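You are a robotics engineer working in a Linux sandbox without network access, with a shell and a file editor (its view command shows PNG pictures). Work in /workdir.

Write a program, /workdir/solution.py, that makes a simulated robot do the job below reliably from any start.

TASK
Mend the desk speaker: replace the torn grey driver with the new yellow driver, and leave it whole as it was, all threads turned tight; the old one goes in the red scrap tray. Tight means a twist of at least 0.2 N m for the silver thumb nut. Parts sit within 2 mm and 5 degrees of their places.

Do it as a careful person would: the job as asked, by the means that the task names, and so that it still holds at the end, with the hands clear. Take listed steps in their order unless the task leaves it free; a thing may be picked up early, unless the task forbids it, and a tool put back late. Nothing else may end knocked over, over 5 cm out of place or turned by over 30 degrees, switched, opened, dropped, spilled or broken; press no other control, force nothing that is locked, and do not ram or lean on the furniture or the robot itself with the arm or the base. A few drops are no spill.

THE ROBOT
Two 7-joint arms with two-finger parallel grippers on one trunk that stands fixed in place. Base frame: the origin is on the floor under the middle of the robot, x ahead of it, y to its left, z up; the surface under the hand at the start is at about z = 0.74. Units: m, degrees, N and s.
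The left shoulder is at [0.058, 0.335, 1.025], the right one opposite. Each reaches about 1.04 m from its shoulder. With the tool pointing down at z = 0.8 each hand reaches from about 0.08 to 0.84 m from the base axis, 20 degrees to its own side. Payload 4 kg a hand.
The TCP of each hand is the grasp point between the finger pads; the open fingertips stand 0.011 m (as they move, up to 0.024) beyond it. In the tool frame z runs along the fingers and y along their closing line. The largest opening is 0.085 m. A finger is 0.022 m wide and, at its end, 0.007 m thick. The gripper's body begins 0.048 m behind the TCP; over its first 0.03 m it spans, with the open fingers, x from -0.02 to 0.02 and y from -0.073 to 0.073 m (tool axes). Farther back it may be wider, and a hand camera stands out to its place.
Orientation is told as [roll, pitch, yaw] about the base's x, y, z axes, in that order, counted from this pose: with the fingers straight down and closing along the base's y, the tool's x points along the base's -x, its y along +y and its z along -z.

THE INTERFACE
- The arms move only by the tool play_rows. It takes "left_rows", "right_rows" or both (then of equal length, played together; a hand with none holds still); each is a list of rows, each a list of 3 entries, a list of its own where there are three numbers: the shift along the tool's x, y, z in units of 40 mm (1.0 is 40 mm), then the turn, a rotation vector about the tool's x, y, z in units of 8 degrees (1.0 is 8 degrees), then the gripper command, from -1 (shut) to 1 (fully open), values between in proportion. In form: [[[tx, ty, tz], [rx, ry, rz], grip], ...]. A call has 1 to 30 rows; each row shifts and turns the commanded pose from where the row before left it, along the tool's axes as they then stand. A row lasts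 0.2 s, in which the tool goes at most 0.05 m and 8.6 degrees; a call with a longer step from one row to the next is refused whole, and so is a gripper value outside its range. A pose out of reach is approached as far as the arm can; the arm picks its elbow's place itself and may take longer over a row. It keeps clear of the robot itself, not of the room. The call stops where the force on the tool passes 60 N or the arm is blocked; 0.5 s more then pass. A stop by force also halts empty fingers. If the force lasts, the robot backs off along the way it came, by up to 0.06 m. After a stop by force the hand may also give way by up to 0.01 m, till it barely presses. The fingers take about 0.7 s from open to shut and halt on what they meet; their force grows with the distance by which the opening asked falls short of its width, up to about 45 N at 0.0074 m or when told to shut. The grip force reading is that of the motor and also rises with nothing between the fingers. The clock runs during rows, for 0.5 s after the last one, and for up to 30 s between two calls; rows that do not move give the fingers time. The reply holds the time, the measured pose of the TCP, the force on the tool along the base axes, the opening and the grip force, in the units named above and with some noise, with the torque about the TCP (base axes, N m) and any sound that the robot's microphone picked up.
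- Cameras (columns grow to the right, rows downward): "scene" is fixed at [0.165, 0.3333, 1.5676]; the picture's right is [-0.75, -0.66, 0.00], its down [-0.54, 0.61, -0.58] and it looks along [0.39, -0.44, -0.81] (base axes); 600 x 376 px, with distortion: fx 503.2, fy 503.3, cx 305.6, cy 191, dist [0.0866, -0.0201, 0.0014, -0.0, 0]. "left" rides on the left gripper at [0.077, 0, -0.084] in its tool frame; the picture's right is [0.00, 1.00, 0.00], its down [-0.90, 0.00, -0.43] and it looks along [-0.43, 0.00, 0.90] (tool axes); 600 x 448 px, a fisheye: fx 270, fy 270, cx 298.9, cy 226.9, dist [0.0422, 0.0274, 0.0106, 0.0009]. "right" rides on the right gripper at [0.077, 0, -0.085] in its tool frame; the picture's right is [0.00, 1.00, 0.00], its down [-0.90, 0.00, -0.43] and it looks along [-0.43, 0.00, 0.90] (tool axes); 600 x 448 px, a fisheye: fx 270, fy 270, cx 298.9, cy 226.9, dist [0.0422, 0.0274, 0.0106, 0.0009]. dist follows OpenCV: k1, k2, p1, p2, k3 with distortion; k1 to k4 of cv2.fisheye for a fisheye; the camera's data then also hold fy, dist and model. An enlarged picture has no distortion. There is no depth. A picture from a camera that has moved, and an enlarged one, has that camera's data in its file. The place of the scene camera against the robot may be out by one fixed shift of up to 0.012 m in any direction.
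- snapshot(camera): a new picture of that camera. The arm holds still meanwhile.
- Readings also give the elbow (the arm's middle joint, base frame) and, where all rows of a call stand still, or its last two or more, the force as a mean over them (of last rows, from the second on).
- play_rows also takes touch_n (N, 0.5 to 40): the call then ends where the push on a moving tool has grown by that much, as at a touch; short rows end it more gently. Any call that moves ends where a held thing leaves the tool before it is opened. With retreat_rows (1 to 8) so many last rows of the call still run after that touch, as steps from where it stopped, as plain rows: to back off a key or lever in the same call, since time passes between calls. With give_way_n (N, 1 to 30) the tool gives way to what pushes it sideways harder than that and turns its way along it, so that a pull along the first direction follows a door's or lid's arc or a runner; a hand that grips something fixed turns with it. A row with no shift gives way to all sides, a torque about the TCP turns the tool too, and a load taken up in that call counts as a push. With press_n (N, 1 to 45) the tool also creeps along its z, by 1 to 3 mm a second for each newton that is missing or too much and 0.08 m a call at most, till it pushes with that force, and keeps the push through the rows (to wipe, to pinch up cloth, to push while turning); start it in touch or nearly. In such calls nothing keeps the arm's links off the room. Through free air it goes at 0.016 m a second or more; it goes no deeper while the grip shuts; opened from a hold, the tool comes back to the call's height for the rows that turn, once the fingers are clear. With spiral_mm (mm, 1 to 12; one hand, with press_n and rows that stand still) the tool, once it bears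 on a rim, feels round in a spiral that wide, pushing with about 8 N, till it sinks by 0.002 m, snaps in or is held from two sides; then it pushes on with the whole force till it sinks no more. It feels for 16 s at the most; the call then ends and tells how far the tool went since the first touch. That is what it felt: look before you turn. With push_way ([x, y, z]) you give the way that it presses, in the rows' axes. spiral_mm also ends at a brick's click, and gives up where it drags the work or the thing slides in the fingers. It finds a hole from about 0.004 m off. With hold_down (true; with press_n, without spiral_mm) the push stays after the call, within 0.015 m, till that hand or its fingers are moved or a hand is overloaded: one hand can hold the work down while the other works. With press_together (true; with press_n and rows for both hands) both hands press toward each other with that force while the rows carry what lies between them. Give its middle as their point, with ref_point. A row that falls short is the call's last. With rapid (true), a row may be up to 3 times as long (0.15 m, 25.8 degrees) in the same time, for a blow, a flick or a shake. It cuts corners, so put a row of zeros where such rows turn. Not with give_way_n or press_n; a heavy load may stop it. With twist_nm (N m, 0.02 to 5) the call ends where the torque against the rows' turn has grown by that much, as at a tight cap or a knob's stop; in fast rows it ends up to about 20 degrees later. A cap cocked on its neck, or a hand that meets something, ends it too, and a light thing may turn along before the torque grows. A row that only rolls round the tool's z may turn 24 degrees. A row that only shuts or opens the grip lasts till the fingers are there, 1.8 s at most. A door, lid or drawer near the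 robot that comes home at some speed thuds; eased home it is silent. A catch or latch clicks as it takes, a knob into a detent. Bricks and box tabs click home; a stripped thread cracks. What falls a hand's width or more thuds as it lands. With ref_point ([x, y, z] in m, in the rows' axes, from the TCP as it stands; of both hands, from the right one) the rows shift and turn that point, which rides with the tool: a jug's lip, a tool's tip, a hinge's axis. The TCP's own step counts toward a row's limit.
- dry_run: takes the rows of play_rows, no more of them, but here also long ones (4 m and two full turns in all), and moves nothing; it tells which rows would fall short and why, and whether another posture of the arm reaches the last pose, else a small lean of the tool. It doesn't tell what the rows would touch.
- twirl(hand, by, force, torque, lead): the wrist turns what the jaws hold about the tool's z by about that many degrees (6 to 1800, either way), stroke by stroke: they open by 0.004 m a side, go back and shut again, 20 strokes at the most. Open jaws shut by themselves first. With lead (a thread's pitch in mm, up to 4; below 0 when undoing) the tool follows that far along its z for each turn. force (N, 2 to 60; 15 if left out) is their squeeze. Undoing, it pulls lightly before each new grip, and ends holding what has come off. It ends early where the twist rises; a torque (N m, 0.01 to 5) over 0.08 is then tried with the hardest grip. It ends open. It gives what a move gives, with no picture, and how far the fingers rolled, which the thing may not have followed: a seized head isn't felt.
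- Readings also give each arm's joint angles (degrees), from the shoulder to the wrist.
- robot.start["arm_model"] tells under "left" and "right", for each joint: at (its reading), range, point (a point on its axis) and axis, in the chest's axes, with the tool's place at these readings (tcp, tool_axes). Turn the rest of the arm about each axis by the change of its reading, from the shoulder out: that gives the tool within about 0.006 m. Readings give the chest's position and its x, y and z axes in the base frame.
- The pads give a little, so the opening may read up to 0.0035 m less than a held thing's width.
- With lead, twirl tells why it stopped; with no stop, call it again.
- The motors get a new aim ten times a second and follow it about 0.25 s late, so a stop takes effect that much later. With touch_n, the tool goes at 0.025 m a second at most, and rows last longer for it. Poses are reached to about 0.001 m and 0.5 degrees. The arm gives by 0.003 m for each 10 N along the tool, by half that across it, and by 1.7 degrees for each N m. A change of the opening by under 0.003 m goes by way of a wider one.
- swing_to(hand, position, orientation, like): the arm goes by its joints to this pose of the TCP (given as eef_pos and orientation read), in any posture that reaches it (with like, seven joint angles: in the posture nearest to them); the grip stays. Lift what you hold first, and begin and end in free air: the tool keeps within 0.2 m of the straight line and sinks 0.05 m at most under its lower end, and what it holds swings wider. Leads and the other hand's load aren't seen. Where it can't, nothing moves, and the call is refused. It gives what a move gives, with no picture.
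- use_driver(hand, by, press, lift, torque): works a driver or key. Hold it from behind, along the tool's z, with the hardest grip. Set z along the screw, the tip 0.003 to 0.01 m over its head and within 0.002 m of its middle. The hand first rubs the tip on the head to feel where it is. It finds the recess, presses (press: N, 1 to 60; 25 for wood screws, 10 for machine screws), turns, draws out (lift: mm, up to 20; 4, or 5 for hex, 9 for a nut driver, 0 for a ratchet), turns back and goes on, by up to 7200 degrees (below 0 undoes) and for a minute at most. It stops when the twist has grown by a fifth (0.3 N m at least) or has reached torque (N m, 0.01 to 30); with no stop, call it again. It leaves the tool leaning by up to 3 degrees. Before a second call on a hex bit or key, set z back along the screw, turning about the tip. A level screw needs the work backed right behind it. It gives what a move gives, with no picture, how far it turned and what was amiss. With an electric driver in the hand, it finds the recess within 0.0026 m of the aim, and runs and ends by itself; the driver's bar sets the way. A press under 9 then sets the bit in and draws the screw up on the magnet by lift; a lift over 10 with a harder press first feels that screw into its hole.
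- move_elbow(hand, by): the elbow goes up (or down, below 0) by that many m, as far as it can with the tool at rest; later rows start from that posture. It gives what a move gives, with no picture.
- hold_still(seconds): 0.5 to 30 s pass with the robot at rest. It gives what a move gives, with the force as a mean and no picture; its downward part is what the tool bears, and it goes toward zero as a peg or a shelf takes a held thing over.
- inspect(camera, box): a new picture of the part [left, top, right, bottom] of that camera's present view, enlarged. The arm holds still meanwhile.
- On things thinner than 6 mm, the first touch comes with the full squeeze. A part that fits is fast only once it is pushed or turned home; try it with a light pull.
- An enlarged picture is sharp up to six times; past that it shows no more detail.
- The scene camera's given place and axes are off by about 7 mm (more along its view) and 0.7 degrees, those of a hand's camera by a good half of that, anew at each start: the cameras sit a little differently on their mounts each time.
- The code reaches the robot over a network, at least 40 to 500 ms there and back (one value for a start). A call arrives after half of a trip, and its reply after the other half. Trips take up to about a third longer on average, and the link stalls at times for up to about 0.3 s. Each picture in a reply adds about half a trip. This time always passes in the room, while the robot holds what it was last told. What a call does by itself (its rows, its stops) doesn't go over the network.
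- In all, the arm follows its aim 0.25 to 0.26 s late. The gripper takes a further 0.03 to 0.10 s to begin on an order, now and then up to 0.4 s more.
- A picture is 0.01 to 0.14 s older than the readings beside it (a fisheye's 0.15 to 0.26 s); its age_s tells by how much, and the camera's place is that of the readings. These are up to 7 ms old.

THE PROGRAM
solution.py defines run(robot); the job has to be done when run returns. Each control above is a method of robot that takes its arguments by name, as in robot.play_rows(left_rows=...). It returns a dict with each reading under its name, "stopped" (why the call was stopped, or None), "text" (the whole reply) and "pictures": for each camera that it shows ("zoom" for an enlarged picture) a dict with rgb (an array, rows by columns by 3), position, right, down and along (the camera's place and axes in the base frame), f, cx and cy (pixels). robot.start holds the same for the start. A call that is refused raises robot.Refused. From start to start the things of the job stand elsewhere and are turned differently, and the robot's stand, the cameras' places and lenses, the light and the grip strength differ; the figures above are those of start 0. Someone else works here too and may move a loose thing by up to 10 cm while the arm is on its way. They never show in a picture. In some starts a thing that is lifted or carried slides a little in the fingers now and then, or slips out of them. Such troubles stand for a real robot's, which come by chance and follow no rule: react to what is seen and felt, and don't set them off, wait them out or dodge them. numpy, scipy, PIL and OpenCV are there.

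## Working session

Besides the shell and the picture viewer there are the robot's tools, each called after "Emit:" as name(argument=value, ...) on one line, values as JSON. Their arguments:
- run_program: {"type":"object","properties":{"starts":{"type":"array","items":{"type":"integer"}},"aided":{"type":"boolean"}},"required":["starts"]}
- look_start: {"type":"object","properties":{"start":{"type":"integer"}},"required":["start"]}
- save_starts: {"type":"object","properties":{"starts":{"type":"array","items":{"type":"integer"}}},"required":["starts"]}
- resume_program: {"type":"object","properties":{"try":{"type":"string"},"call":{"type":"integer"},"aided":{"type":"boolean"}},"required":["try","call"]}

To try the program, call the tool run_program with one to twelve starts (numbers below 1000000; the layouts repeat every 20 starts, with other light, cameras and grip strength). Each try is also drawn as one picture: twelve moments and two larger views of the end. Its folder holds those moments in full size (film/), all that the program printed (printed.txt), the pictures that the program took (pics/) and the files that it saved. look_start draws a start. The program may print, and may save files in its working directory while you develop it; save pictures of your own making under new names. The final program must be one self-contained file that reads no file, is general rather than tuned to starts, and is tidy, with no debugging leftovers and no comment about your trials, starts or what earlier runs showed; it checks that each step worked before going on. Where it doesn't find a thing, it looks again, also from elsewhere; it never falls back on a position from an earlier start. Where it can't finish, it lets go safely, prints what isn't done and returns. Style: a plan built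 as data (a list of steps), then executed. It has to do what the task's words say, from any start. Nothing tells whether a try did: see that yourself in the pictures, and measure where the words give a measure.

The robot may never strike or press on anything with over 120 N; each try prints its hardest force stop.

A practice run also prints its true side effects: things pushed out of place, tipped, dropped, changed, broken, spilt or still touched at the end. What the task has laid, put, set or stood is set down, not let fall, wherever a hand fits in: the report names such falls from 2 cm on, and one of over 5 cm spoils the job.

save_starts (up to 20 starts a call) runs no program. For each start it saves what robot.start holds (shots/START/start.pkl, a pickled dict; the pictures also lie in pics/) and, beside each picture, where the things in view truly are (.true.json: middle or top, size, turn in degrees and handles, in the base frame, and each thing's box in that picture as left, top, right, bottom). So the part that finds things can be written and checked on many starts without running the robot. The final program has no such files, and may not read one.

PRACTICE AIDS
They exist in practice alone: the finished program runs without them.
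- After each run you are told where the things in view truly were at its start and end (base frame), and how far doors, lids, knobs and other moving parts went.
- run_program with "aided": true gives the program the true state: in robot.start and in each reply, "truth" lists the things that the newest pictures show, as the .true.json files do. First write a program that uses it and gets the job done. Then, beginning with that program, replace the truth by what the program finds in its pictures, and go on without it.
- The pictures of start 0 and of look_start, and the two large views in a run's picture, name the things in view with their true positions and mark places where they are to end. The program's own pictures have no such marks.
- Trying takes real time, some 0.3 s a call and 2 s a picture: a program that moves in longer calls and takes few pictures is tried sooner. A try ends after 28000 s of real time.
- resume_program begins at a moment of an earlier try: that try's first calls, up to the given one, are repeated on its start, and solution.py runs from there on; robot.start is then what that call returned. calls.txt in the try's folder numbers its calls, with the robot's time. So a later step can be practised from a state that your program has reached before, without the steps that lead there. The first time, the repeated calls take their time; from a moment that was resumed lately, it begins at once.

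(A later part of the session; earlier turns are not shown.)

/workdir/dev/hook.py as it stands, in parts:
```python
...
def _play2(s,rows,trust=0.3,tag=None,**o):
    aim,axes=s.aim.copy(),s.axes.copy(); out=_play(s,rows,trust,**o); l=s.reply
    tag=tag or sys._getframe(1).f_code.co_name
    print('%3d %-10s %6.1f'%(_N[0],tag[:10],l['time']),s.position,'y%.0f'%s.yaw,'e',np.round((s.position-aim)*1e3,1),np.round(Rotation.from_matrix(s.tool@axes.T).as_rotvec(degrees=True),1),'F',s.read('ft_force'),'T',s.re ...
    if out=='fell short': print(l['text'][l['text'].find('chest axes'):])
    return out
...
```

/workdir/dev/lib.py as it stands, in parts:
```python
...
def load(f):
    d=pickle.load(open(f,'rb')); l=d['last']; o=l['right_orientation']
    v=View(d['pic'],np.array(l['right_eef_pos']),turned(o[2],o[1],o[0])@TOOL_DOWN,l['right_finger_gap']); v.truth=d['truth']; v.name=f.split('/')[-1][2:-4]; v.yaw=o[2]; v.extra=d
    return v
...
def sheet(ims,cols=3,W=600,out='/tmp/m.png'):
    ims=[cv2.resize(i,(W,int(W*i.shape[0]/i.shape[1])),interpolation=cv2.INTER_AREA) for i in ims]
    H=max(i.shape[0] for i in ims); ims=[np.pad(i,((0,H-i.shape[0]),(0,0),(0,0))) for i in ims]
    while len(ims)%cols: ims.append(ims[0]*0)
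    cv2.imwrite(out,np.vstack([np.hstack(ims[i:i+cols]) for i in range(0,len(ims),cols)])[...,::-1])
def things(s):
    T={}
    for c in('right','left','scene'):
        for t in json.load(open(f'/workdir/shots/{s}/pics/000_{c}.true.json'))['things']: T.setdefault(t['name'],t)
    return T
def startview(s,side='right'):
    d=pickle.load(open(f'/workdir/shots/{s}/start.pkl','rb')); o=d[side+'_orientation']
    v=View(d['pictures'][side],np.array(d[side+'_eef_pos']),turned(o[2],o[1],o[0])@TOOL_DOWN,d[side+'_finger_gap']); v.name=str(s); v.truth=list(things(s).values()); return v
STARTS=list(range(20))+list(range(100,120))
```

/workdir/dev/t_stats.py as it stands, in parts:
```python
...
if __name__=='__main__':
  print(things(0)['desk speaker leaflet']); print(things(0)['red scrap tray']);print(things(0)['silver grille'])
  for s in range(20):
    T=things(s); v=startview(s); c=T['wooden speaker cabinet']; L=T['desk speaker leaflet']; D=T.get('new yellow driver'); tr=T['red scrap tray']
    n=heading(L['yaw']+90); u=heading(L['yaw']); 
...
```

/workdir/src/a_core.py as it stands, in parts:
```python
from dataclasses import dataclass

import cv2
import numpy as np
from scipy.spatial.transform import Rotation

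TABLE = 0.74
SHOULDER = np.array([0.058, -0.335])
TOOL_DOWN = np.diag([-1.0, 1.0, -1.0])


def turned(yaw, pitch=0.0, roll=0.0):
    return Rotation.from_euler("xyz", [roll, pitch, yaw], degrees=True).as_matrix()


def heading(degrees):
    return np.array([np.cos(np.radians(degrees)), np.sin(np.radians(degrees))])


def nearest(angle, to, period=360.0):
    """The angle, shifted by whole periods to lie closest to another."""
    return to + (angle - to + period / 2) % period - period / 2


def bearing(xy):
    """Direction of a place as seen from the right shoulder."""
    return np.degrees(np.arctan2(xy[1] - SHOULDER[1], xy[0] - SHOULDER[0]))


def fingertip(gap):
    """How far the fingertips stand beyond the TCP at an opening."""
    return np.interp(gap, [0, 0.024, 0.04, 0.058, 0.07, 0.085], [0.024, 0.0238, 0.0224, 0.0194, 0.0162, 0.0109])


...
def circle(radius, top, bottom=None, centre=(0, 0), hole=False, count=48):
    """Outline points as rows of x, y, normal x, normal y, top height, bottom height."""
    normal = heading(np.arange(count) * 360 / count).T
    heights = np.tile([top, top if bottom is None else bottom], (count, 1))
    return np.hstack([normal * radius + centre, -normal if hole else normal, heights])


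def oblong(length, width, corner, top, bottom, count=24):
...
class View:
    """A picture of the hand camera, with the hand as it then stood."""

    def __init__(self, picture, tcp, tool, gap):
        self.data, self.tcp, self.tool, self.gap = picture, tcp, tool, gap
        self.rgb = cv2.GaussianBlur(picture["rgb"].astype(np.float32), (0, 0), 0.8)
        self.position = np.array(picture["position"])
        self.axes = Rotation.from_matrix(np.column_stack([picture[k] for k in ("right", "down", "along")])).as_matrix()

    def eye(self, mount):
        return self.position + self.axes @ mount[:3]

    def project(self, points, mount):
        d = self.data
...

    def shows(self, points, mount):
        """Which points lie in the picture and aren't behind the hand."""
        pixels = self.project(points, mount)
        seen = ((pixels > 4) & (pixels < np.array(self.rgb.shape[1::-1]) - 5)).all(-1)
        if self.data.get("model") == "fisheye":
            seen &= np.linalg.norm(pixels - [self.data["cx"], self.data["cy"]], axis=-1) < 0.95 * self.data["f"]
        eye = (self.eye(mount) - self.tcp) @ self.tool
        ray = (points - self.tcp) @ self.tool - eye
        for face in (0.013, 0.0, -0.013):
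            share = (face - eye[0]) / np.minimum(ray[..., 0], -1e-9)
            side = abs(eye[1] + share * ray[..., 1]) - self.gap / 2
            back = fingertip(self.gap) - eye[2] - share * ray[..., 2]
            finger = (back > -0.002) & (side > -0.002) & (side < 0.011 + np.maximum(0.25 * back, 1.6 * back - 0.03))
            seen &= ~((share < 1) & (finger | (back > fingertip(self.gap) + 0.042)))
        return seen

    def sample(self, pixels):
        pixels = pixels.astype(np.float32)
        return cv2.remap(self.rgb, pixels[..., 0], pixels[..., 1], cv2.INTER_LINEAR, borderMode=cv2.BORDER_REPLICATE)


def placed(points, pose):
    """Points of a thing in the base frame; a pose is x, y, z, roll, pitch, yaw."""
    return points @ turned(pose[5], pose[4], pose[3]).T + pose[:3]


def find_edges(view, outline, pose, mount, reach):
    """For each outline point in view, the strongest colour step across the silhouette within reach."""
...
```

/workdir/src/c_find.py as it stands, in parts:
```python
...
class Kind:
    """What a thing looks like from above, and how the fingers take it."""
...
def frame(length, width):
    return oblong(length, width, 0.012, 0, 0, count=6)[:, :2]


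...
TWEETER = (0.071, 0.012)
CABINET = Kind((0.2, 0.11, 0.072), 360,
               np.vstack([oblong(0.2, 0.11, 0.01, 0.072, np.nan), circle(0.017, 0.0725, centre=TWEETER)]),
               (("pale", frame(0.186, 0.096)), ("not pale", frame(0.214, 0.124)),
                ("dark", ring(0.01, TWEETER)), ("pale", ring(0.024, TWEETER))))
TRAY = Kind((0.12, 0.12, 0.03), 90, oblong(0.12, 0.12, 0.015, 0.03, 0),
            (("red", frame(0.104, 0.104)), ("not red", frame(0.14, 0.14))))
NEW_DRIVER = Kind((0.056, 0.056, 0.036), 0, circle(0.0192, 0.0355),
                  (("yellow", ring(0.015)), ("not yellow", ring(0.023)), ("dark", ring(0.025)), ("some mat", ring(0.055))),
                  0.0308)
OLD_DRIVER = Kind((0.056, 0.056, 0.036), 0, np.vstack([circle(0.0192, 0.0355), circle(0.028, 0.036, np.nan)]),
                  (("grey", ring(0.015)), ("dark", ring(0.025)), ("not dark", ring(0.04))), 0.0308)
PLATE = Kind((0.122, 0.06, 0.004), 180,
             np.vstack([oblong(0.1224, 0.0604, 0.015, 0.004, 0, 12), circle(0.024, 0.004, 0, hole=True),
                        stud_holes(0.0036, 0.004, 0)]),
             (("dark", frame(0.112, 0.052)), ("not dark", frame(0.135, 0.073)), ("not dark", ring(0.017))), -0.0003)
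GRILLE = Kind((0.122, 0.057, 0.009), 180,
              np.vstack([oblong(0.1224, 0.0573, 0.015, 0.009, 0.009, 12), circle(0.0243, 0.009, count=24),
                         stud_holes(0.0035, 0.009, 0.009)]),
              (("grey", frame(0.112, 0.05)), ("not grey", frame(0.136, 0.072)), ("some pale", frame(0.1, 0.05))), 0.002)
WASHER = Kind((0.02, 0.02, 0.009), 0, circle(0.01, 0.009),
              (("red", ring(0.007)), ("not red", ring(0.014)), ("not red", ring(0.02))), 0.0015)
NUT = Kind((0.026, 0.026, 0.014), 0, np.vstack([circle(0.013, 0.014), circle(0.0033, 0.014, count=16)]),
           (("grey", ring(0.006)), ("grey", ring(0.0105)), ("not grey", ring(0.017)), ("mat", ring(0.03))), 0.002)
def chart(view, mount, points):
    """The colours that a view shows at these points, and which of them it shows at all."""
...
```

```bash
cd /workdir && python3 - <<'E'
import re
p='src/a_core.py'; s=open(p).read()
s=s.replace('''from dataclasses import dataclass
''','''"""Mend the desk speaker: take it apart, swap the driver and screw it together again."""
from dataclasses import dataclass
''')
s=s.replace('''TOOL_DOWN = np.diag([-1.0, 1.0, -1.0])

''','''TOOL_DOWN = np.diag([-1.0, 1.0, -1.0])


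class Trouble(Exception):
    """A step hasn't worked out."""


# ---------------------------------------------------------------- geometry
# A pose is x, y, z of the middle of a thing's underside, then its roll, pitch and yaw.
''')
s=s.replace('''def fingertip(gap):''','''def apart(a, b):
    return np.hypot(a[0] - b[0], a[1] - b[1])


def placed(points, pose):
    """Points of a thing in the base frame."""
    return points @ turned(pose[5], pose[4], pose[3]).T + pose[:3]


def fingertip(gap):''')
s=s.replace('''def placed(points, pose):
    """Points of a thing in the base frame; a pose is x, y, z, roll, pitch, yaw."""
    return points @ turned(pose[5], pose[4], pose[3]).T + pose[:3]


''','')
s=s.replace('''    """A picture of the hand camera, with the hand as it then stood."""
''','''    """A picture of the hand camera, with the hand as it then stood.

    A mount is the error of the camera's given place: a shift and three turns in its own axes.
    """
''')
s=s.replace('''        self.position = np.array(picture["position"])
''','''        self.hidden = np.zeros(self.rgb.shape[:2], np.uint8)
        self.position = np.array(picture["position"])
''')
s=s.replace('''    def shows(self, points, mount):
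        """Which points lie in the picture and aren't behind the hand."""
        pixels = self.project(points, mount)
        seen = ((pixels > 4) & (pixels < np.array(self.rgb.shape[1::-1]) - 5)).all(-1)
''','''    def hide(self, size, pose, mount):
        """Leave out what lies behind a box from now on."""
        steps = np.linspace(-0.5, 0.5, 5)
        box = np.stack(np.meshgrid(steps, steps, [0, 1]), -1).reshape(-1, 3) * size
        pixels = np.clip(self.project(placed(box, pose), mount), -3000, 3000)
        cv2.fillConvexPoly(self.hidden, cv2.convexHull(pixels.astype(np.int32)), 1)

    def shows(self, points, mount):
        """Which points lie in the picture and are neither hidden nor behind the hand."""
        pixels = self.project(points, mount)
        inside = np.clip(pixels, 4, np.array(self.rgb.shape[1::-1]) - 5)
        seen = (inside == pixels).all(-1) & (self.hidden[inside[..., 1].astype(int), inside[..., 0].astype(int)] == 0)
''')
open(p,'w').write(s)

p='src/c_find.py'; s=open(p).read()
s=s.replace('''CABINET = Kind((0.2, 0.11, 0.072), 360,
               np.vstack([oblong(0.2, 0.11, 0.01, 0.072, np.nan), circle(0.017, 0.0725, centre=TWEETER)]),''','''CABINET = Kind((0.2, 0.11, 0.0705), 360,
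               np.vstack([oblong(0.2004, 0.1104, 0.01, 0.0705, np.nan), circle(0.017, 0.071, centre=TWEETER)]),''')
s=s.replace("NEW_DRIVER = Kind((0.056, 0.056, 0.036), 0, circle(0.0192, 0.0355),","NEW_DRIVER = Kind((0.056, 0.056, 0.036), 0, circle(0.0192, 0.033),")
s=s.replace("np.vstack([circle(0.0192, 0.0355), circle(0.028, 0.036, np.nan)])","np.vstack([circle(0.0195, 0.033), circle(0.028, 0.036, np.nan)])")
open(p,'w').write(s)
E
cat > src/b_hand.py <<'E'


# ---------------------------------------------------------------- the hand

def attitude(xy, yaw, lean):
    """The tool's axes at a yaw, leaning away from the shoulder."""
    return turned(bearing(xy), -lean) @ turned(yaw - bearing(xy)) @ TOOL_DOWN


def lean_for(xy, z):
    """The lean that brings a far place within reach."""
    beyond = apart(xy, SHOULDER) - np.sqrt(0.72 ** 2 - (z - 0.705) ** 2)
    return np.degrees(np.arcsin(np.clip(beyond / 0.32, 0, 0.6)))


class Hand:
    """Turns poses into rows, and keeps track of where the arm was last told to be."""

    def __init__(self, robot, side, reply):
        self.robot, self.side, self.reply = robot, side, reply
        self.aim, self.axes, self.opening = self.position, self.tool, self.gap
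        self.yaw, self.lean = self.measured_yaw(), 0.0

    def read(self, name):
        return self.reply[f"{self.side}_{name}"]

    @property
    def position(self):
        return np.array(self.read("eef_pos"))

    @property
    def tool(self):
        return turned(*self.read("orientation")[::-1]) @ TOOL_DOWN

    @property
    def gap(self):
        return self.read("finger_gap")

    def measured_yaw(self):
        """The yaw with its whole turns, which the last wrist joint tells."""
        expected = bearing(self.position) - 170 + 1.15 * self.read("joint angles")[6]
        return nearest(self.read("orientation")[2], expected)

    def row(self, aim, axes):
        shift = self.axes.T @ (aim - self.aim) / 0.04
        turn = Rotation.from_matrix(self.axes.T @ axes).as_rotvec(degrees=True) / 8
        self.aim, self.axes = aim, axes
        return [shift.tolist(), turn.tolist(), float(np.clip(self.opening / 0.0425 - 1, -1, 1))]

    def wait(self, count=1, opening=None):
        """Rows that stand still; the first one may work the fingers."""
        if opening is not None:
            self.opening = opening
        return [[[0, 0, 0], [0, 0, 0], self.row(self.aim, self.axes)[2]]] * count

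    def line(self, xy=None, z=None, yaw=None, lean=None, step=0.045):
        """Rows along a straight line; what is left out stays as it is."""
        start = np.array([*self.aim, self.yaw, self.lean])
        wanted = [*(self.aim[:2] if xy is None else xy[:2]), z, yaw, lean]
        end = np.array([old if new is None else new for old, new in zip(start, wanted)])
        askew = Rotation.from_matrix(self.axes @ attitude(start, *start[3:]).T).as_rotvec()
        turn = np.hypot(*(end - start)[3:]) + np.degrees(np.linalg.norm(askew)) + max(start[4], end[4]) / 2
        count = int(np.ceil(max(np.linalg.norm(end[:3] - start[:3]) / step, turn / 8, 1)))
        self.yaw, self.lean = end[3:]
        return [self.row(point[:3], Rotation.from_rotvec(askew * left).as_matrix() @ attitude(point, *point[3:]))
                for point, left in zip(np.linspace(start, end, count + 1)[1:], np.linspace(1, 0, count + 1)[1:])]

    def roll(self, yaw, rise=0.0, step=23.5):
        """Rows that only turn the tool about its own axis and follow a thread along it."""
        count = int(np.ceil(max(abs(yaw - self.yaw) / step, 1)))
        spin = Rotation.from_euler("z", (self.yaw - yaw) / count, degrees=True).as_matrix()
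        self.yaw = yaw
        return [self.row(self.aim - self.axes[:, 2] * rise / count, self.axes @ spin) for _ in range(count)]

    def play(self, rows, trust=0.3, **options):
        """Play the rows. Gives the reason why they didn't run to their end, or None."""
        for first in range(0, len(rows), 30):
            self.reply = self.robot.play_rows(**{f"{self.side}_rows": rows[first:first + 30]}, **options)
            if self.reply["stopped"]:
                break
        stop = self.reply["stopped"]
        askew = Rotation.from_matrix(self.tool @ self.axes.T).magnitude() > np.radians(5)
        if not stop and (askew or np.linalg.norm(self.position - self.aim) > 0.012):
            stop = "the arm fell short"
        self.follow(1.0 if stop else trust)
        return stop

    def move(self, rows, **options):
        """Play rows that have to run to their end."""
        stop = self.play(rows, **options)
        if stop:
            raise Trouble(stop)

    def follow(self, trust):
        """Draw the tracked aim toward the measured pose."""
        error = Rotation.from_matrix(self.tool @ self.axes.T).as_rotvec()
        self.aim = self.aim + trust * (self.position - self.aim)
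        self.axes = Rotation.from_rotvec(trust * error).as_matrix() @ self.axes
        if trust == 1.0:
            self.yaw = self.measured_yaw()

    def view(self, box=None):
        """A picture from the hand: the whole fisheye, or an enlarged part of it."""
        if box is None:
            self.reply = self.robot.snapshot(camera=self.side)
        else:
            self.reply = self.robot.inspect(camera=self.side, box=list(box))
        return View(self.reply["pictures"]["zoom" if box else self.side], self.position, self.tool, self.gap)
E
cat > src/d_bench.py <<'E'


# ---------------------------------------------------------------- room on the bench

FREE_YAWS = (-335, -190)  # counted from the bearing; they keep the wrist off its stops and the elbow inboard
SLACK = 0.013             # the open fingers stand this much wider than the thing they take


def hand_discs(width):
    """Discs that bound the open hand: height over the fingertips, x and y in the tool's axes, radius."""
    half = (width + SLACK) / 2
    side = [(0, 0, half, 0.012), (0.03, 0, half + 0.018, 0.016), (0.055, 0, 0.055, 0.022)]
    return side + [(h, x, -y, r) for h, x, y, r in side] + [(0.085, 0.08, 0, 0.03), (0.085, 0, 0, 0.05), (0.17, 0, 0, 0.075)]


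class Bench:
    """A map of the table top, made from the pictures."""
    CELL = 0.005

    def __init__(self):
        xs, ys = np.arange(0.05, 1.0, self.CELL), np.arange(-0.9, 0.55, self.CELL)
        self.points = np.dstack(np.broadcast_arrays(xs[:, None], ys, TABLE))
        self.bare = np.zeros((len(xs), len(ys)), bool)
        self.ever_bare = self.bare.copy()

    def update(self, view, mount):
        colours = chart(view, mount, self.points)
        seen = colours["seen"] & (np.linalg.norm(self.points - view.position, axis=-1) < 0.62)
        bare = binary_opening(colours["bare"], np.ones((3, 3)))
        self.bare[seen] = bare[seen]
        self.ever_bare |= bare & seen

    def footprint(self, pose, length, width):
        local = abs((self.points - pose[:3]) @ turned(pose[5]))
        return (local[..., 0] < length / 2) & (local[..., 1] < width / 2)

    def heights(self, boxes):
        """How tall things stand, given the known ones as poses and sizes.

        What has never shown as bare mat is taken to be tall, and to lean back as a standing leaflet does.
        """
        known, ground = np.zeros(self.bare.shape), self.ever_bare.copy()
        for pose, (length, width, height) in boxes:
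            known = np.maximum(known, height * self.footprint(pose, length, width))
            ground |= self.footprint(pose, length + 0.03, width + 0.03)
        rows = np.arange(len(ground))[:, None]
        last = np.maximum.accumulate(np.where(ground, rows, -1), axis=0)
        return np.maximum(known, np.where(last < 0, 0, np.minimum(2.75 * self.CELL * (rows - last), 0.27)))

    def clearance(self, heights, discs, tip, places, yaws):
        """The least distance of the discs from anything as tall as they are, by yaw and place."""
        rooms = {rise: distance_transform_edt(heights <= max(tip + rise, 0)) * self.CELL for rise, *_ in discs}
        least = np.inf
        for rise, x, y, radius in discs:
            centres = places + (y * heading(yaws + 90) - x * heading(yaws)).T[:, None]
            cells = np.round((centres - self.points[0, 0, :2]) / self.CELL).astype(int)
            cells = np.clip(cells, 0, np.array(heights.shape) - 1)
            least = np.minimum(least, rooms[rise][cells[..., 0], cells[..., 1]] - radius)
        return least

    def best_yaw(self, boxes, kind, pose, yaws, wish):
        """Of these yaws, the one that leaves the hand room at a thing and lies closest to a wish."""
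        heights = self.heights([*boxes, (pose, (*kind.size[:2], 0))])
        room = self.clearance(heights, hand_discs(kind.size[1]), pose[2] + kind.grip - TABLE, pose[None, :2], yaws)
        return yaws[np.argmax(np.minimum(room[:, 0], 0.02) - 2e-5 * abs(yaws - wish))]

    def plots(self, boxes, kinds, near, wish):
        """A place of bare mat for each of these kinds of thing, as a pose with the hand's yaw; None if there is none."""
        heights = np.maximum(self.heights(boxes), 0.02 * ~self.bare)
        places = self.points[::2, ::2, :2][self.bare[::2, ::2]]
        reach = np.linalg.norm(places - SHOULDER, axis=1)
        places = places[(reach > 0.28) & (reach < 0.68) & (places[:, 1] < 0.17)]
        yaws = np.arange(-390.0, -120.0, 10)
        relative = yaws[:, None] - bearing(places.T)
        cost = np.linalg.norm(places - near[:2], axis=1) + 3e-4 * abs(yaws - wish)[:, None]
        cost[(relative < FREE_YAWS[0]) | (relative > FREE_YAWS[1])] = np.inf
        found = []
        for length, width, _ in (kind.size for kind in kinds):
            body = [(0, x * (length - 0.8 * width) / 2, 0, width / 2 + 0.008) for x in (-1, 0, 1)]
            room = self.clearance(heights, hand_discs(width) + body, 0, places, yaws)
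            total = np.where(room > 0.003, cost - 6 * np.minimum(room, 0.015), np.inf)
            if not np.isfinite(total).any():
                found.append(None)
                continue
            turn, place = np.unravel_index(total.argmin(), total.shape)
            found.append(np.array([*places[place], TABLE, 0, 0, yaws[turn]]))
            heights = np.maximum(heights, 0.02 * self.footprint(found[-1], length, width + 2 * SLACK))
        return found
E
sed -i 's/^from scipy.spatial.transform import Rotation/from scipy.ndimage import binary_opening, distance_transform_edt\nfrom scipy.spatial.transform import Rotation/' src/a_core.py
cat > dev/t_bench.py <<'E'
from lib import *
m=np.zeros(6); ims=[]
def P(t): return np.array([*t['centre'][:2],TABLE,0,0,t['yaw']])
for s in (STARTS if len(sys.argv)<2 else STARTS[20:]):
    v=startview(s); T=things(s); B=Bench(); cab=P(T['wooden speaker cabinet']); v.hide((.2,.11,.1),cab,m); B.update(v,m)
    d=pickle.load(open(f'/workdir/shots/{s}/start.pkl','rb')); h=Hand(None,'right',d); res=h.yaw-(bearing(h.position)-170+1.15*h.read('joint angles')[6])
    st=cab.copy(); st[:2]-=.024*heading(cab[5])
    boxes=[(cab,CABINET.size),(st,(.125,.06,.115)),(P(T['red scrap tray']),TRAY.size)]
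    nd=P(T['new yellow driver']) if 'new yellow driver' in T else None
    t0=time.time(); kinds=[PLATE,GRILLE,NUT,NUT,WASHER,WASHER]
    pl=B.plots(boxes+([(nd,(.09,.09,.036))] if nd is not None else []),kinds,st,bearing(st)-245); dt=time.time()-t0
    H=B.heights(boxes); im=np.dstack([np.clip(H/.27*255,0,255),np.clip(H/.1*200,0,200),B.bare*200]).astype(np.uint8)
    im=cv2.resize(im,None,fx=2,fy=2,interpolation=cv2.INTER_NEAREST)
    def px(p): return tuple(int(x) for x in (((np.array(p[:2])-B.points[0,0,:2])/B.CELL+.5)*2)[::-1])
    def box(p,l,w,c): cv2.polylines(im,[np.array([px(placed(np.array([a*l/2,b*w/2,0]),p)) for a,b in((1,1),(1,-1),(-1,-1),(-1,1))])],True,c,1)
    def hand(p,yaw,c):
        cv2.line(im,px(p),px(p[:2]-.08*heading(yaw)),c,1); cv2.line(im,px(p[:2]+.04*heading(yaw+90)),px(p[:2]-.04*heading(yaw+90)),c,1)
    for k,p in zip(kinds,pl):
        if p is not None: box(p,*k.size[:2],(255,255,255))
    if nd is not None:
        y=B.best_yaw(boxes,NEW_DRIVER,nd,bearing(nd)+np.arange(-335,-189,5),nearest(cab[5],bearing(cab)-245,180)); cv2.circle(im,px(nd),11,(255,255,0),1); hand(nd,y,(255,255,0))
    tr=boxes[2][0].copy(); tr[2]+=.004; y=B.best_yaw(boxes[:2],OLD_DRIVER,tr,bearing(tr)+np.arange(-335,-189,5),nearest(cab[5],bearing(cab)-245,180)); hand(tr,y,(255,0,255))
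    lf=T['desk speaker leaflet']; box(P(lf),*lf['size'][:2],(0,255,0))
    im=np.ascontiguousarray(im[40:330,90:500][::-1,::-1]); cv2.putText(im,str(s),(5,25),0,.8,(255,255,255),2); ims.append(im)
    print(s,'res %.0f yaw %.0f z %.3f'%(res,h.yaw,h.position[2]),'%.2fs'%dt,''.join('.' if p is not None else 'X' for p in pl),end=' | ')
sheet(ims[:20],5,380)
E
cd dev && python3 t_bench.py
```

```text
0 res -11 yaw 0 z 1.051 0.15s ...... | 1 res -14 yaw -360 z 1.027 0.13s .X.... | 2 res -23 yaw 0 z 1.107 0.15s ...... | 3 res 8 yaw 0 z 1.028 0.14s ...... | 4 res -24 yaw 0 z 1.087 0.16s ...... | 5 res -5 yaw -360 z 1.074 0.13s .X.... | 6 res -10 yaw -360 z 1.038 0.14s ...... | 7 res -12 yaw 0 z 1.109 0.13s XX.... | 8 res 12 yaw -360 z 1.105 0.12s XX.... | 9 res -14 yaw -360 z 1.033 0.14s .X.... | 10 res -2 yaw -360 z 1.044 0.12s .X.... | 11 res -6 yaw 0 z 1.057 0.15s ...... | 12 res 8 yaw 0 z 1.111 0.15s ...... | 13 res -16 yaw -360 z 1.018 0.14s .X.... | 14 res 3 yaw -360 z 1.024 0.12s .X.... | 15 res -7 yaw -360 z 1.017 0.12s .X.... | 16 res -2 yaw 0 z 1.108 0.17s ...... | 17 res 6 yaw 0 z 1.065 0.15s ...... | 18 res -6 yaw -360 z 1.050 0.20s ...... | 19 res -17 yaw 0 z 1.026 0.14s ...... | 100 res -7 yaw 0 z 1.027 0.14s ...... | 101 res -16 yaw -360 z 1.020 0.13s XX.... | 102 res -19 yaw 0 z 1.060 0.15s ...... | 103 res -11 yaw 0 z 1.052 0.14s ...... | Traceback (most recent call last):
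  File "/workdir/dev/t_bench.py", line 23, in <module>
    lf=T['desk speaker leaflet']; box(P(lf),*lf['size'][:2],(0,255,0))
       ~^^^^^^^^^^^^^^^^^^^^^^^^
KeyError: 'desk speaker leaflet'
```

View /tmp/m.png

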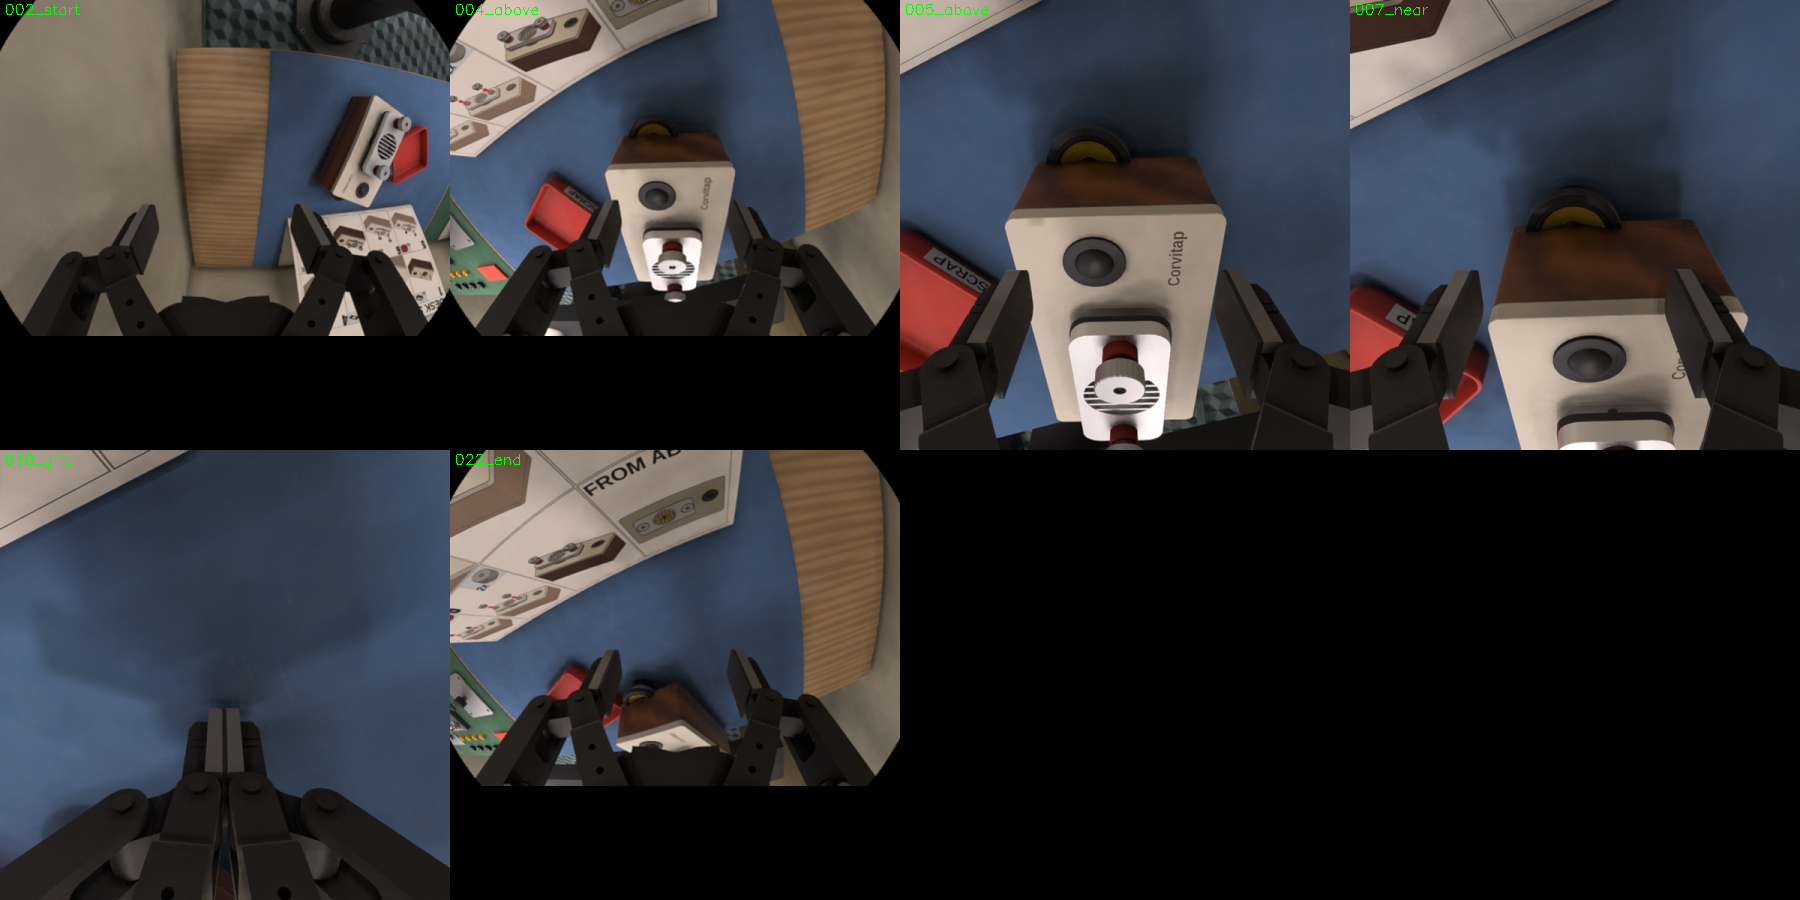

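```bash
cd /workdir/dev && sed -i "s/lf=T\['desk speaker leaflet'\]; box/lf=things(s%20)['desk speaker leaflet']; box/" t_bench.py && python3 t_bench.py; python3 - <<'E'
from lib import *
print()
for s in range(100,120): 
    T=things(s); U=things(s%20); print(s,[n for n in U if n not in T and 'leaf' in n],T['wooden speaker cabinet']['centre'],U['wooden speaker cabinet']['centre'],T.get('new yellow driver',{}).get('centre'),U.get('new yellow driver',{}).get('centre'))
E
```

```text
0 res -11 yaw 0 z 1.051 0.24s ...... | 1 res -14 yaw -360 z 1.027 0.13s .X.... | 2 res -23 yaw 0 z 1.107 0.15s ...... | 3 res 8 yaw 0 z 1.028 0.14s ...... | 4 res -24 yaw 0 z 1.087 0.15s ...... | 5 res -5 yaw -360 z 1.074 0.14s .X.... | 6 res -10 yaw -360 z 1.038 0.15s ...... | 7 res -12 yaw 0 z 1.109 0.14s XX.... | 8 res 12 yaw -360 z 1.105 0.13s XX.... | 9 res -14 yaw -360 z 1.033 0.14s .X.... | 10 res -2 yaw -360 z 1.044 0.13s .X.... | 11 res -6 yaw 0 z 1.057 0.16s ...... | 12 res 8 yaw 0 z 1.111 0.16s ...... | 13 res -16 yaw -360 z 1.018 0.14s .X.... | 14 res 3 yaw -360 z 1.024 0.14s .X.... | 15 res -7 yaw -360 z 1.017 0.13s .X.... | 16 res -2 yaw 0 z 1.108 0.16s ...... | 17 res 6 yaw 0 z 1.065 0.16s ...... | 18 res -6 yaw -360 z 1.050 0.14s ...... | 19 res -17 yaw 0 z 1.026 0.15s ...... | 100 res -7 yaw 0 z 1.027 0.15s ...... | 101 res -16 yaw -360 z 1.020 0.13s XX.... | 102 res -19 yaw 0 z 1.060 0.15s ...... | 103 res -11 yaw 0 z 1.052 0.14s ...... | 104 res -19 yaw 0 z 1.090 0.15s ...... | 105 res -10 yaw -360 z 1.034 0.12s XX.... | 106 res -3 yaw -360 z 1.096 0.13s ...... | 107 res -10 yaw 0 z 1.033 0.13s .X.... | 108 res -16 yaw -360 z 1.051 0.12s XX.... | 109 res -17 yaw -360 z 1.014 0.13s X..... | 110 res -8 yaw -360 z 1.107 0.13s ...... | 111 res 8 yaw 0 z 1.038 0.14s ...... | 112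 res 7 yaw 0 z 1.065 0.15s ...... | 113 res 2 yaw 0 z 1.025 0.14s ...... | 114 res -4 yaw -360 z 1.041 0.12s .X.... | 115 res -14 yaw -360 z 1.045 0.13s .X.... | 116 res -7 yaw 0 z 1.017 0.15s ...... | 117 res 3 yaw 0 z 1.092 0.15s ...... | 118 res -1 yaw -360 z 1.081 0.16s ...... | 119 res -19 yaw 0 z 1.063 0.14s ...... | 
100 [] [0.513, -0.054, 0.796] [0.513, -0.054, 0.796] [0.542, -0.27, 0.758] [0.542, -0.27, 0.758]
101 [] [0.435, -0.152, 0.796] [0.435, -0.152, 0.796] [0.447, -0.336, 0.758] [0.447, -0.336, 0.758]
102 [] [0.449, -0.02, 0.796] [0.449, -0.02, 0.796] [0.476, -0.258, 0.758] [0.476, -0.258, 0.758]
103 [] [0.49, -0.166, 0.796] [0.49, -0.166, 0.796] [0.516, -0.3, 0.758] [0.516, -0.3, 0.758]
104 ['desk speaker leaflet'] [0.438, -0.021, 0.796] [0.438, -0.02, 0.796] [0.549, -0.202, 0.758] [0.549, -0.202, 0.758]
105 [] [0.386, -0.219, 0.796] [0.386, -0.219, 0.796] [0.512, -0.338, 0.758] [0.512, -0.338, 0.758]
106 [] [0.45, -0.242, 0.796] [0.45, -0.242, 0.796] [0.474, -0.384, 0.758] [0.474, -0.383, 0.758]
107 [] [0.409, -0.09, 0.796] [0.409, -0.09, 0.796] [0.48, -0.182, 0.758] [0.48, -0.182, 0.758]
108 [] [0.431, -0.159, 0.796] [0.43, -0.16, 0.796] None None
109 [] [0.391, -0.182, 0.796] [0.391, -0.182, 0.796] [0.46, -0.327, 0.758] [0.46, -0.327, 0.758]
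110 [] [0.502, -0.311, 0.81] [0.5, -0.313, 0.812] None [0.605, -0.333, 0.763]
111 [] [0.393, -0.134, 0.796] [0.393, -0.134, 0.796] [0.374, -0.346, 0.758] [0.374, -0.346, 0.758]
112 [] [0.392, -0.186, 0.796] [0.392, -0.186, 0.796] [0.449, -0.421, 0.758] [0.449, -0.421, 0.758]
113 [] [0.438, -0.146, 0.796] [0.438, -0.146, 0.796] [0.465, -0.349, 0.758] [0.465, -0.349, 0.758]
114 [] [0.403, -0.348, 0.796] [0.403, -0.348, 0.796] [0.453, -0.466, 0.758] [0.453, -0.466, 0.758]
115 [] [0.47, -0.215, 0.796] [0.47, -0.215, 0.796] [0.494, -0.365, 0.758] [0.494, -0.365, 0.758]
116 [] [0.511, -0.113, 0.796] [0.511, -0.113, 0.796] [0.65, -0.356, 0.758] [0.65, -0.356, 0.758]
117 [] [0.493, -0.196, 0.796] [0.493, -0.196, 0.796] [0.52, -0.348, 0.758] [0.52, -0.348, 0.758]
118 [] [0.379, -0.212, 0.796] [0.379, -0.212, 0.796] [0.507, -0.368, 0.758] [0.507, -0.368, 0.758]
119 [] [0.433, -0.024, 0.796] [0.433, -0.024, 0.796] [0.513, -0.228, 0.758] [0.513, -0.228, 0.758]
```

View /tmp/m.png

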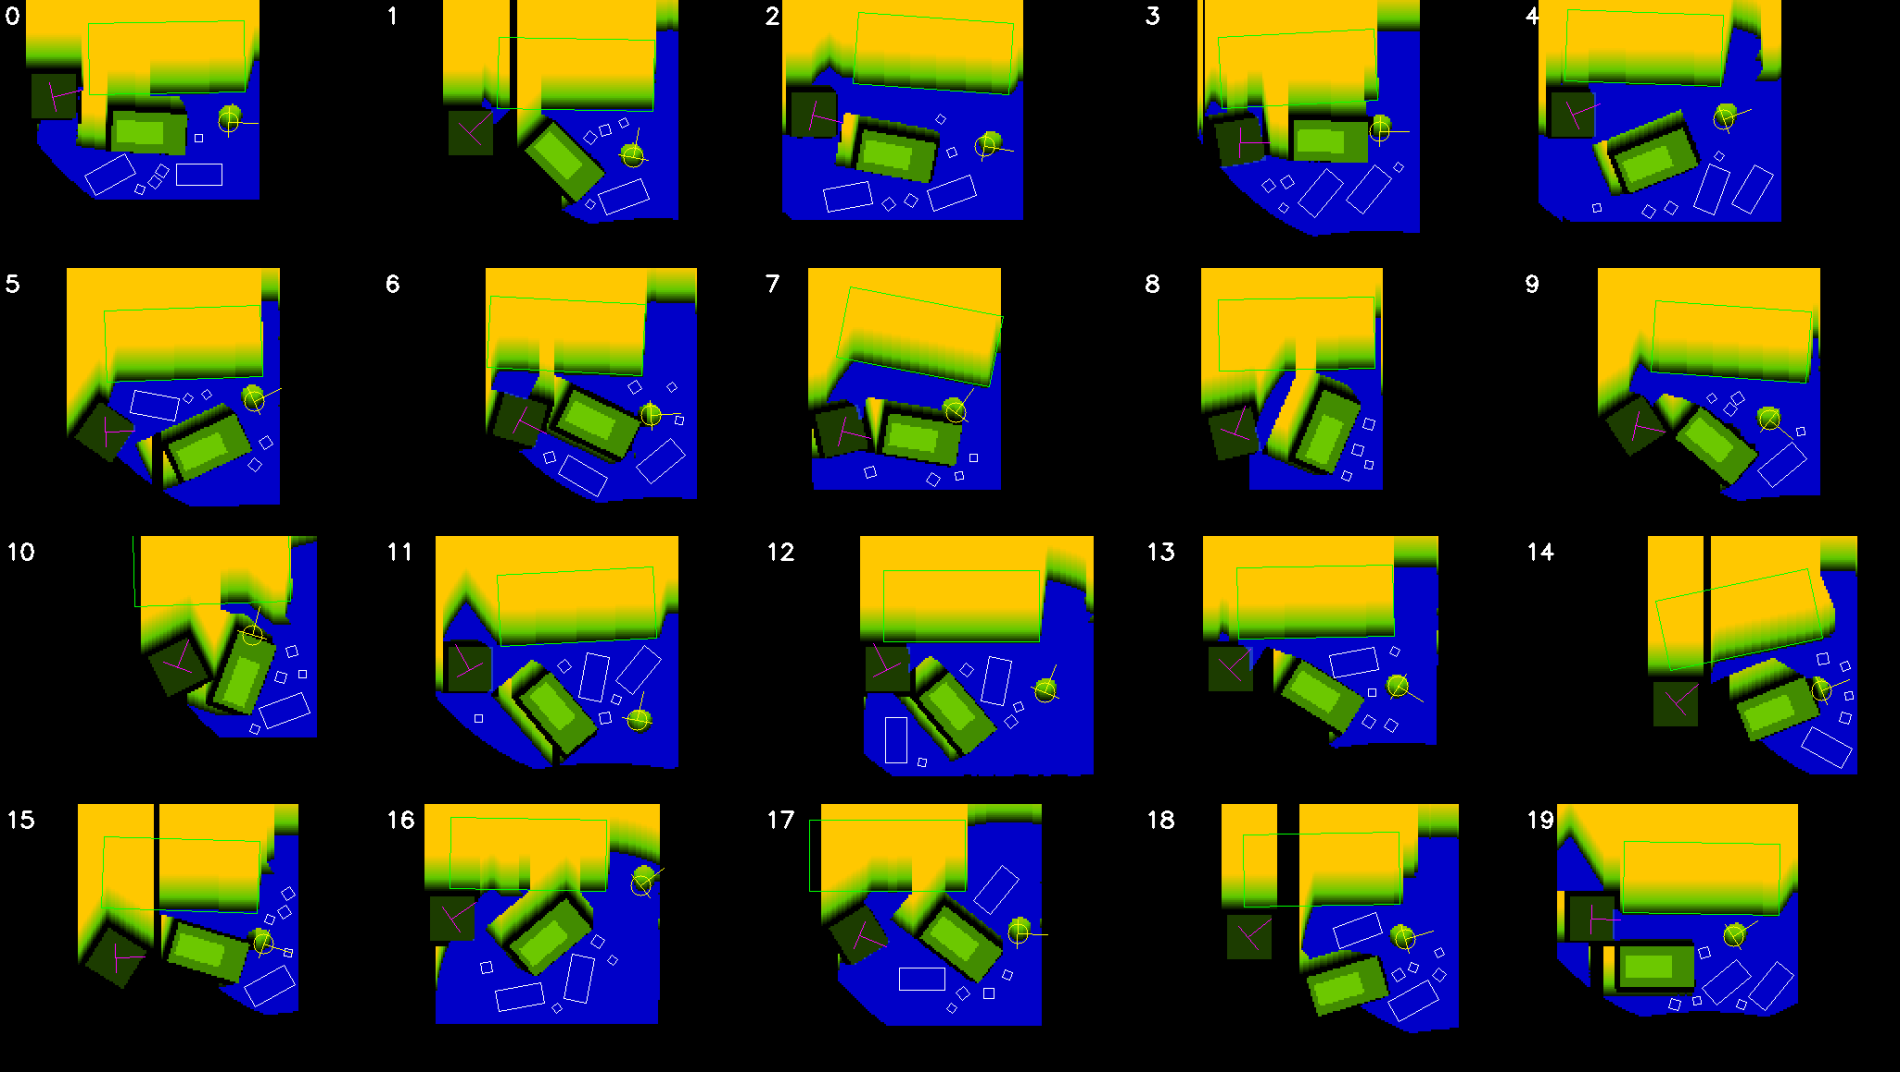

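```bash
cd /workdir/dev && python3 - <<'E'
from lib import *
m=np.zeros(6)
def tints(rgb):
    log = np.log(rgb + 3); return log[..., 0] - log[..., 1], log[..., 2] - log[..., 1]
for s in STARTS:
    v=startview(s); T=things(s); B=Bench(); B.update(v,m); P=B.points
    ys=P[0,:,1][B.bare.sum(0)>20]; edge=ys.min()
    def at(x0,x1,y0,y1,z=.74):
        g=np.dstack(np.broadcast_arrays(np.linspace(x0,x1,20)[:,None],np.linspace(y0,y1,10),z)); r,b=tints(v.sample(v.project(g,m))); return r,b
    red,blue=tints(v.rgb[::4,::4]); bl=(blue-red>.3)&(blue>.1); mb=np.median((blue-red)[bl])
    r,b=at(.36,.55,edge-.06,edge-.015); r2,b2=at(.36,.55,edge-.2,edge-.19,.8)
    c=np.array(T['wooden speaker cabinet']['centre'][:2])+.07*heading(T['wooden speaker cabinet']['yaw'])+.04*heading(T['wooden speaker cabinet']['yaw']+90); r3,b3=at(c[0]-.004,c[0]+.004,c[1]-.004,c[1]+.004,.811)
    print(s,'edge %.2f mat %.2f wood r %.2f..%.2f b %.2f..%.2f  sum %.2f..%.2f  wall %.2f  cab %.2f'%(edge,mb,*np.percentile(r,[5,95]),*np.percentile(b,[5,95]),*np.percentile(r-b+mb,[5,95]),np.median(r2-b2)+mb,np.median(r3-b3)+mb))
E
```

```text
0 edge -0.35 mat 0.39 wood r 0.32..0.36 b -0.43..-0.37  sum 1.08..1.17  wall 0.77  cab 0.71
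1 edge -0.45 mat 0.44 wood r 0.23..0.26 b -0.42..-0.38  sum 1.06..1.13  wall 0.79  cab 0.70
2 edge -0.36 mat 0.54 wood r 0.18..0.22 b -0.40..-0.35  sum 1.08..1.16  wall 0.77  cab 0.71
3 edge -0.40 mat 0.65 wood r 0.17..0.21 b -0.36..-0.31  sum 1.14..1.21  wall 0.80  cab 0.76
4 edge -0.35 mat 0.57 wood r 0.16..0.20 b -0.37..-0.32  sum 1.05..1.14  wall 0.73  cab 0.57
5 edge -0.40 mat 0.41 wood r 0.25..0.29 b -0.40..-0.34  sum 1.01..1.11  wall 0.75  cab 0.66
6 edge -0.50 mat 0.49 wood r 0.21..0.25 b -0.42..-0.38  sum 1.07..1.16  wall 0.78  cab 0.63
7 edge -0.30 mat 0.45 wood r 0.21..0.25 b -0.44..-0.38  sum 1.04..1.13  wall 0.77  cab 0.67
8 edge -0.30 mat 0.52 wood r 0.20..0.23 b -0.36..-0.31  sum 1.04..1.12  wall 0.74  cab 0.70
9 edge -0.46 mat 0.44 wood r 0.22..0.26 b -0.44..-0.39  sum 1.05..1.13  wall 0.72  cab 0.69
10 edge -0.50 mat 0.48 wood r 0.24..0.27 b -0.36..-0.30  sum 1.02..1.11  wall 0.75  cab 0.54
11 edge -0.45 mat 0.52 wood r 0.22..0.25 b -0.39..-0.34  sum 1.09..1.16  wall 0.73  cab 0.66
12 edge -0.55 mat 0.57 wood r 0.20..0.23 b -0.35..-0.31  sum 1.09..1.15  wall 0.76  cab 0.69
13 edge -0.45 mat 0.56 wood r 0.21..0.25 b -0.39..-0.34  sum 1.12..1.20  wall 0.80  cab 0.72
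14 edge -0.56 mat 0.62 wood r 0.14..0.17 b -0.34..-0.29  sum 1.06..1.13  wall 0.76  cab 0.70
15 edge -0.45 mat 0.50 wood r 0.19..0.23 b -0.35..-0.29  sum 0.98..1.09  wall 0.73  cab 0.68
16 edge -0.40 mat 0.62 wood r 0.17..0.21 b -0.37..-0.31  sum 1.11..1.21  wall 0.79  cab 0.73
17 edge -0.41 mat 0.59 wood r 0.17..0.20 b -0.39..-0.35  sum 1.11..1.19  wall 0.76  cab 0.73
18 edge -0.51 mat 0.45 wood r 0.22..0.27 b -0.40..-0.34  sum 1.01..1.11  wall 0.72  cab 0.66
19 edge -0.40 mat 0.44 wood r 0.27..0.31 b -0.47..-0.39  sum 1.11..1.21  wall 0.78  cab 0.70
100 edge -0.34 mat 0.52 wood r 0.18..0.22 b -0.41..-0.36  sum 1.06..1.15  wall 0.75  cab 0.65
101 edge -0.45 mat 0.47 wood r 0.21..0.25 b -0.37..-0.33  sum 1.02..1.09  wall 0.75  cab 0.55
102 edge -0.35 mat 0.52 wood r 0.21..0.25 b -0.37..-0.32  sum 1.06..1.13  wall 0.72  cab 0.64
103 edge -0.40 mat 0.61 wood r 0.19..0.23 b -0.34..-0.28  sum 1.09..1.18  wall 0.72  cab 0.74
104 edge -0.35 mat 0.48 wood r 0.21..0.24 b -0.42..-0.38  sum 1.08..1.14  wall 0.75  cab 0.69
105 edge -0.41 mat 0.58 wood r 0.20..0.23 b -0.35..-0.31  sum 1.09..1.16  wall 0.77  cab 0.70
106 edge -0.50 mat 0.41 wood r 0.26..0.30 b -0.42..-0.37  sum 1.04..1.12  wall 0.76  cab 0.70
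107 edge -0.30 mat 0.59 wood r 0.16..0.20 b -0.34..-0.30  sum 1.06..1.13  wall 0.74  cab 0.70
108 edge -0.30 mat 0.56 wood r 0.16..0.19 b -0.33..-0.30  sum 1.03..1.08  wall 0.68  cab 0.69
109 edge -0.45 mat 0.49 wood r 0.22..0.25 b -0.35..-0.31  sum 1.02..1.09  wall 0.76  cab 0.68
110 edge -0.50 mat 0.52 wood r 0.22..0.26 b -0.38..-0.33  sum 1.07..1.16  wall 0.76  cab 0.68
111 edge -0.45 mat 0.51 wood r 0.26..0.30 b -0.42..-0.35  sum 1.12..1.22  wall 0.78  cab 0.68
112 edge -0.55 mat 0.49 wood r 0.25..0.28 b -0.41..-0.36  sum 1.10..1.18  wall 0.75  cab 0.59
113 edge -0.45 mat 0.45 wood r 0.22..0.25 b -0.42..-0.37  sum 1.04..1.12  wall 0.77  cab 0.66
114 edge -0.55 mat 0.55 wood r 0.20..0.24 b -0.29..-0.24  sum 0.99..1.07  wall 0.74  cab 0.71
115 edge -0.46 mat 0.49 wood r 0.21..0.25 b -0.36..-0.31  sum 1.01..1.10  wall 0.75  cab 0.70
116 edge -0.41 mat 0.66 wood r 0.10..0.13 b -0.36..-0.31  sum 1.07..1.14  wall 0.75  cab 0.72
117 edge -0.41 mat 0.53 wood r 0.20..0.24 b -0.39..-0.34  sum 1.08..1.15  wall 0.78  cab 0.70
118 edge -0.50 mat 0.63 wood r 0.17..0.21 b -0.34..-0.29  sum 1.10..1.17  wall 0.75  cab 0.67
119 edge -0.40 mat 0.58 wood r 0.19..0.23 b -0.39..-0.34  sum 1.11..1.19  wall 0.78  cab 0.67
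```

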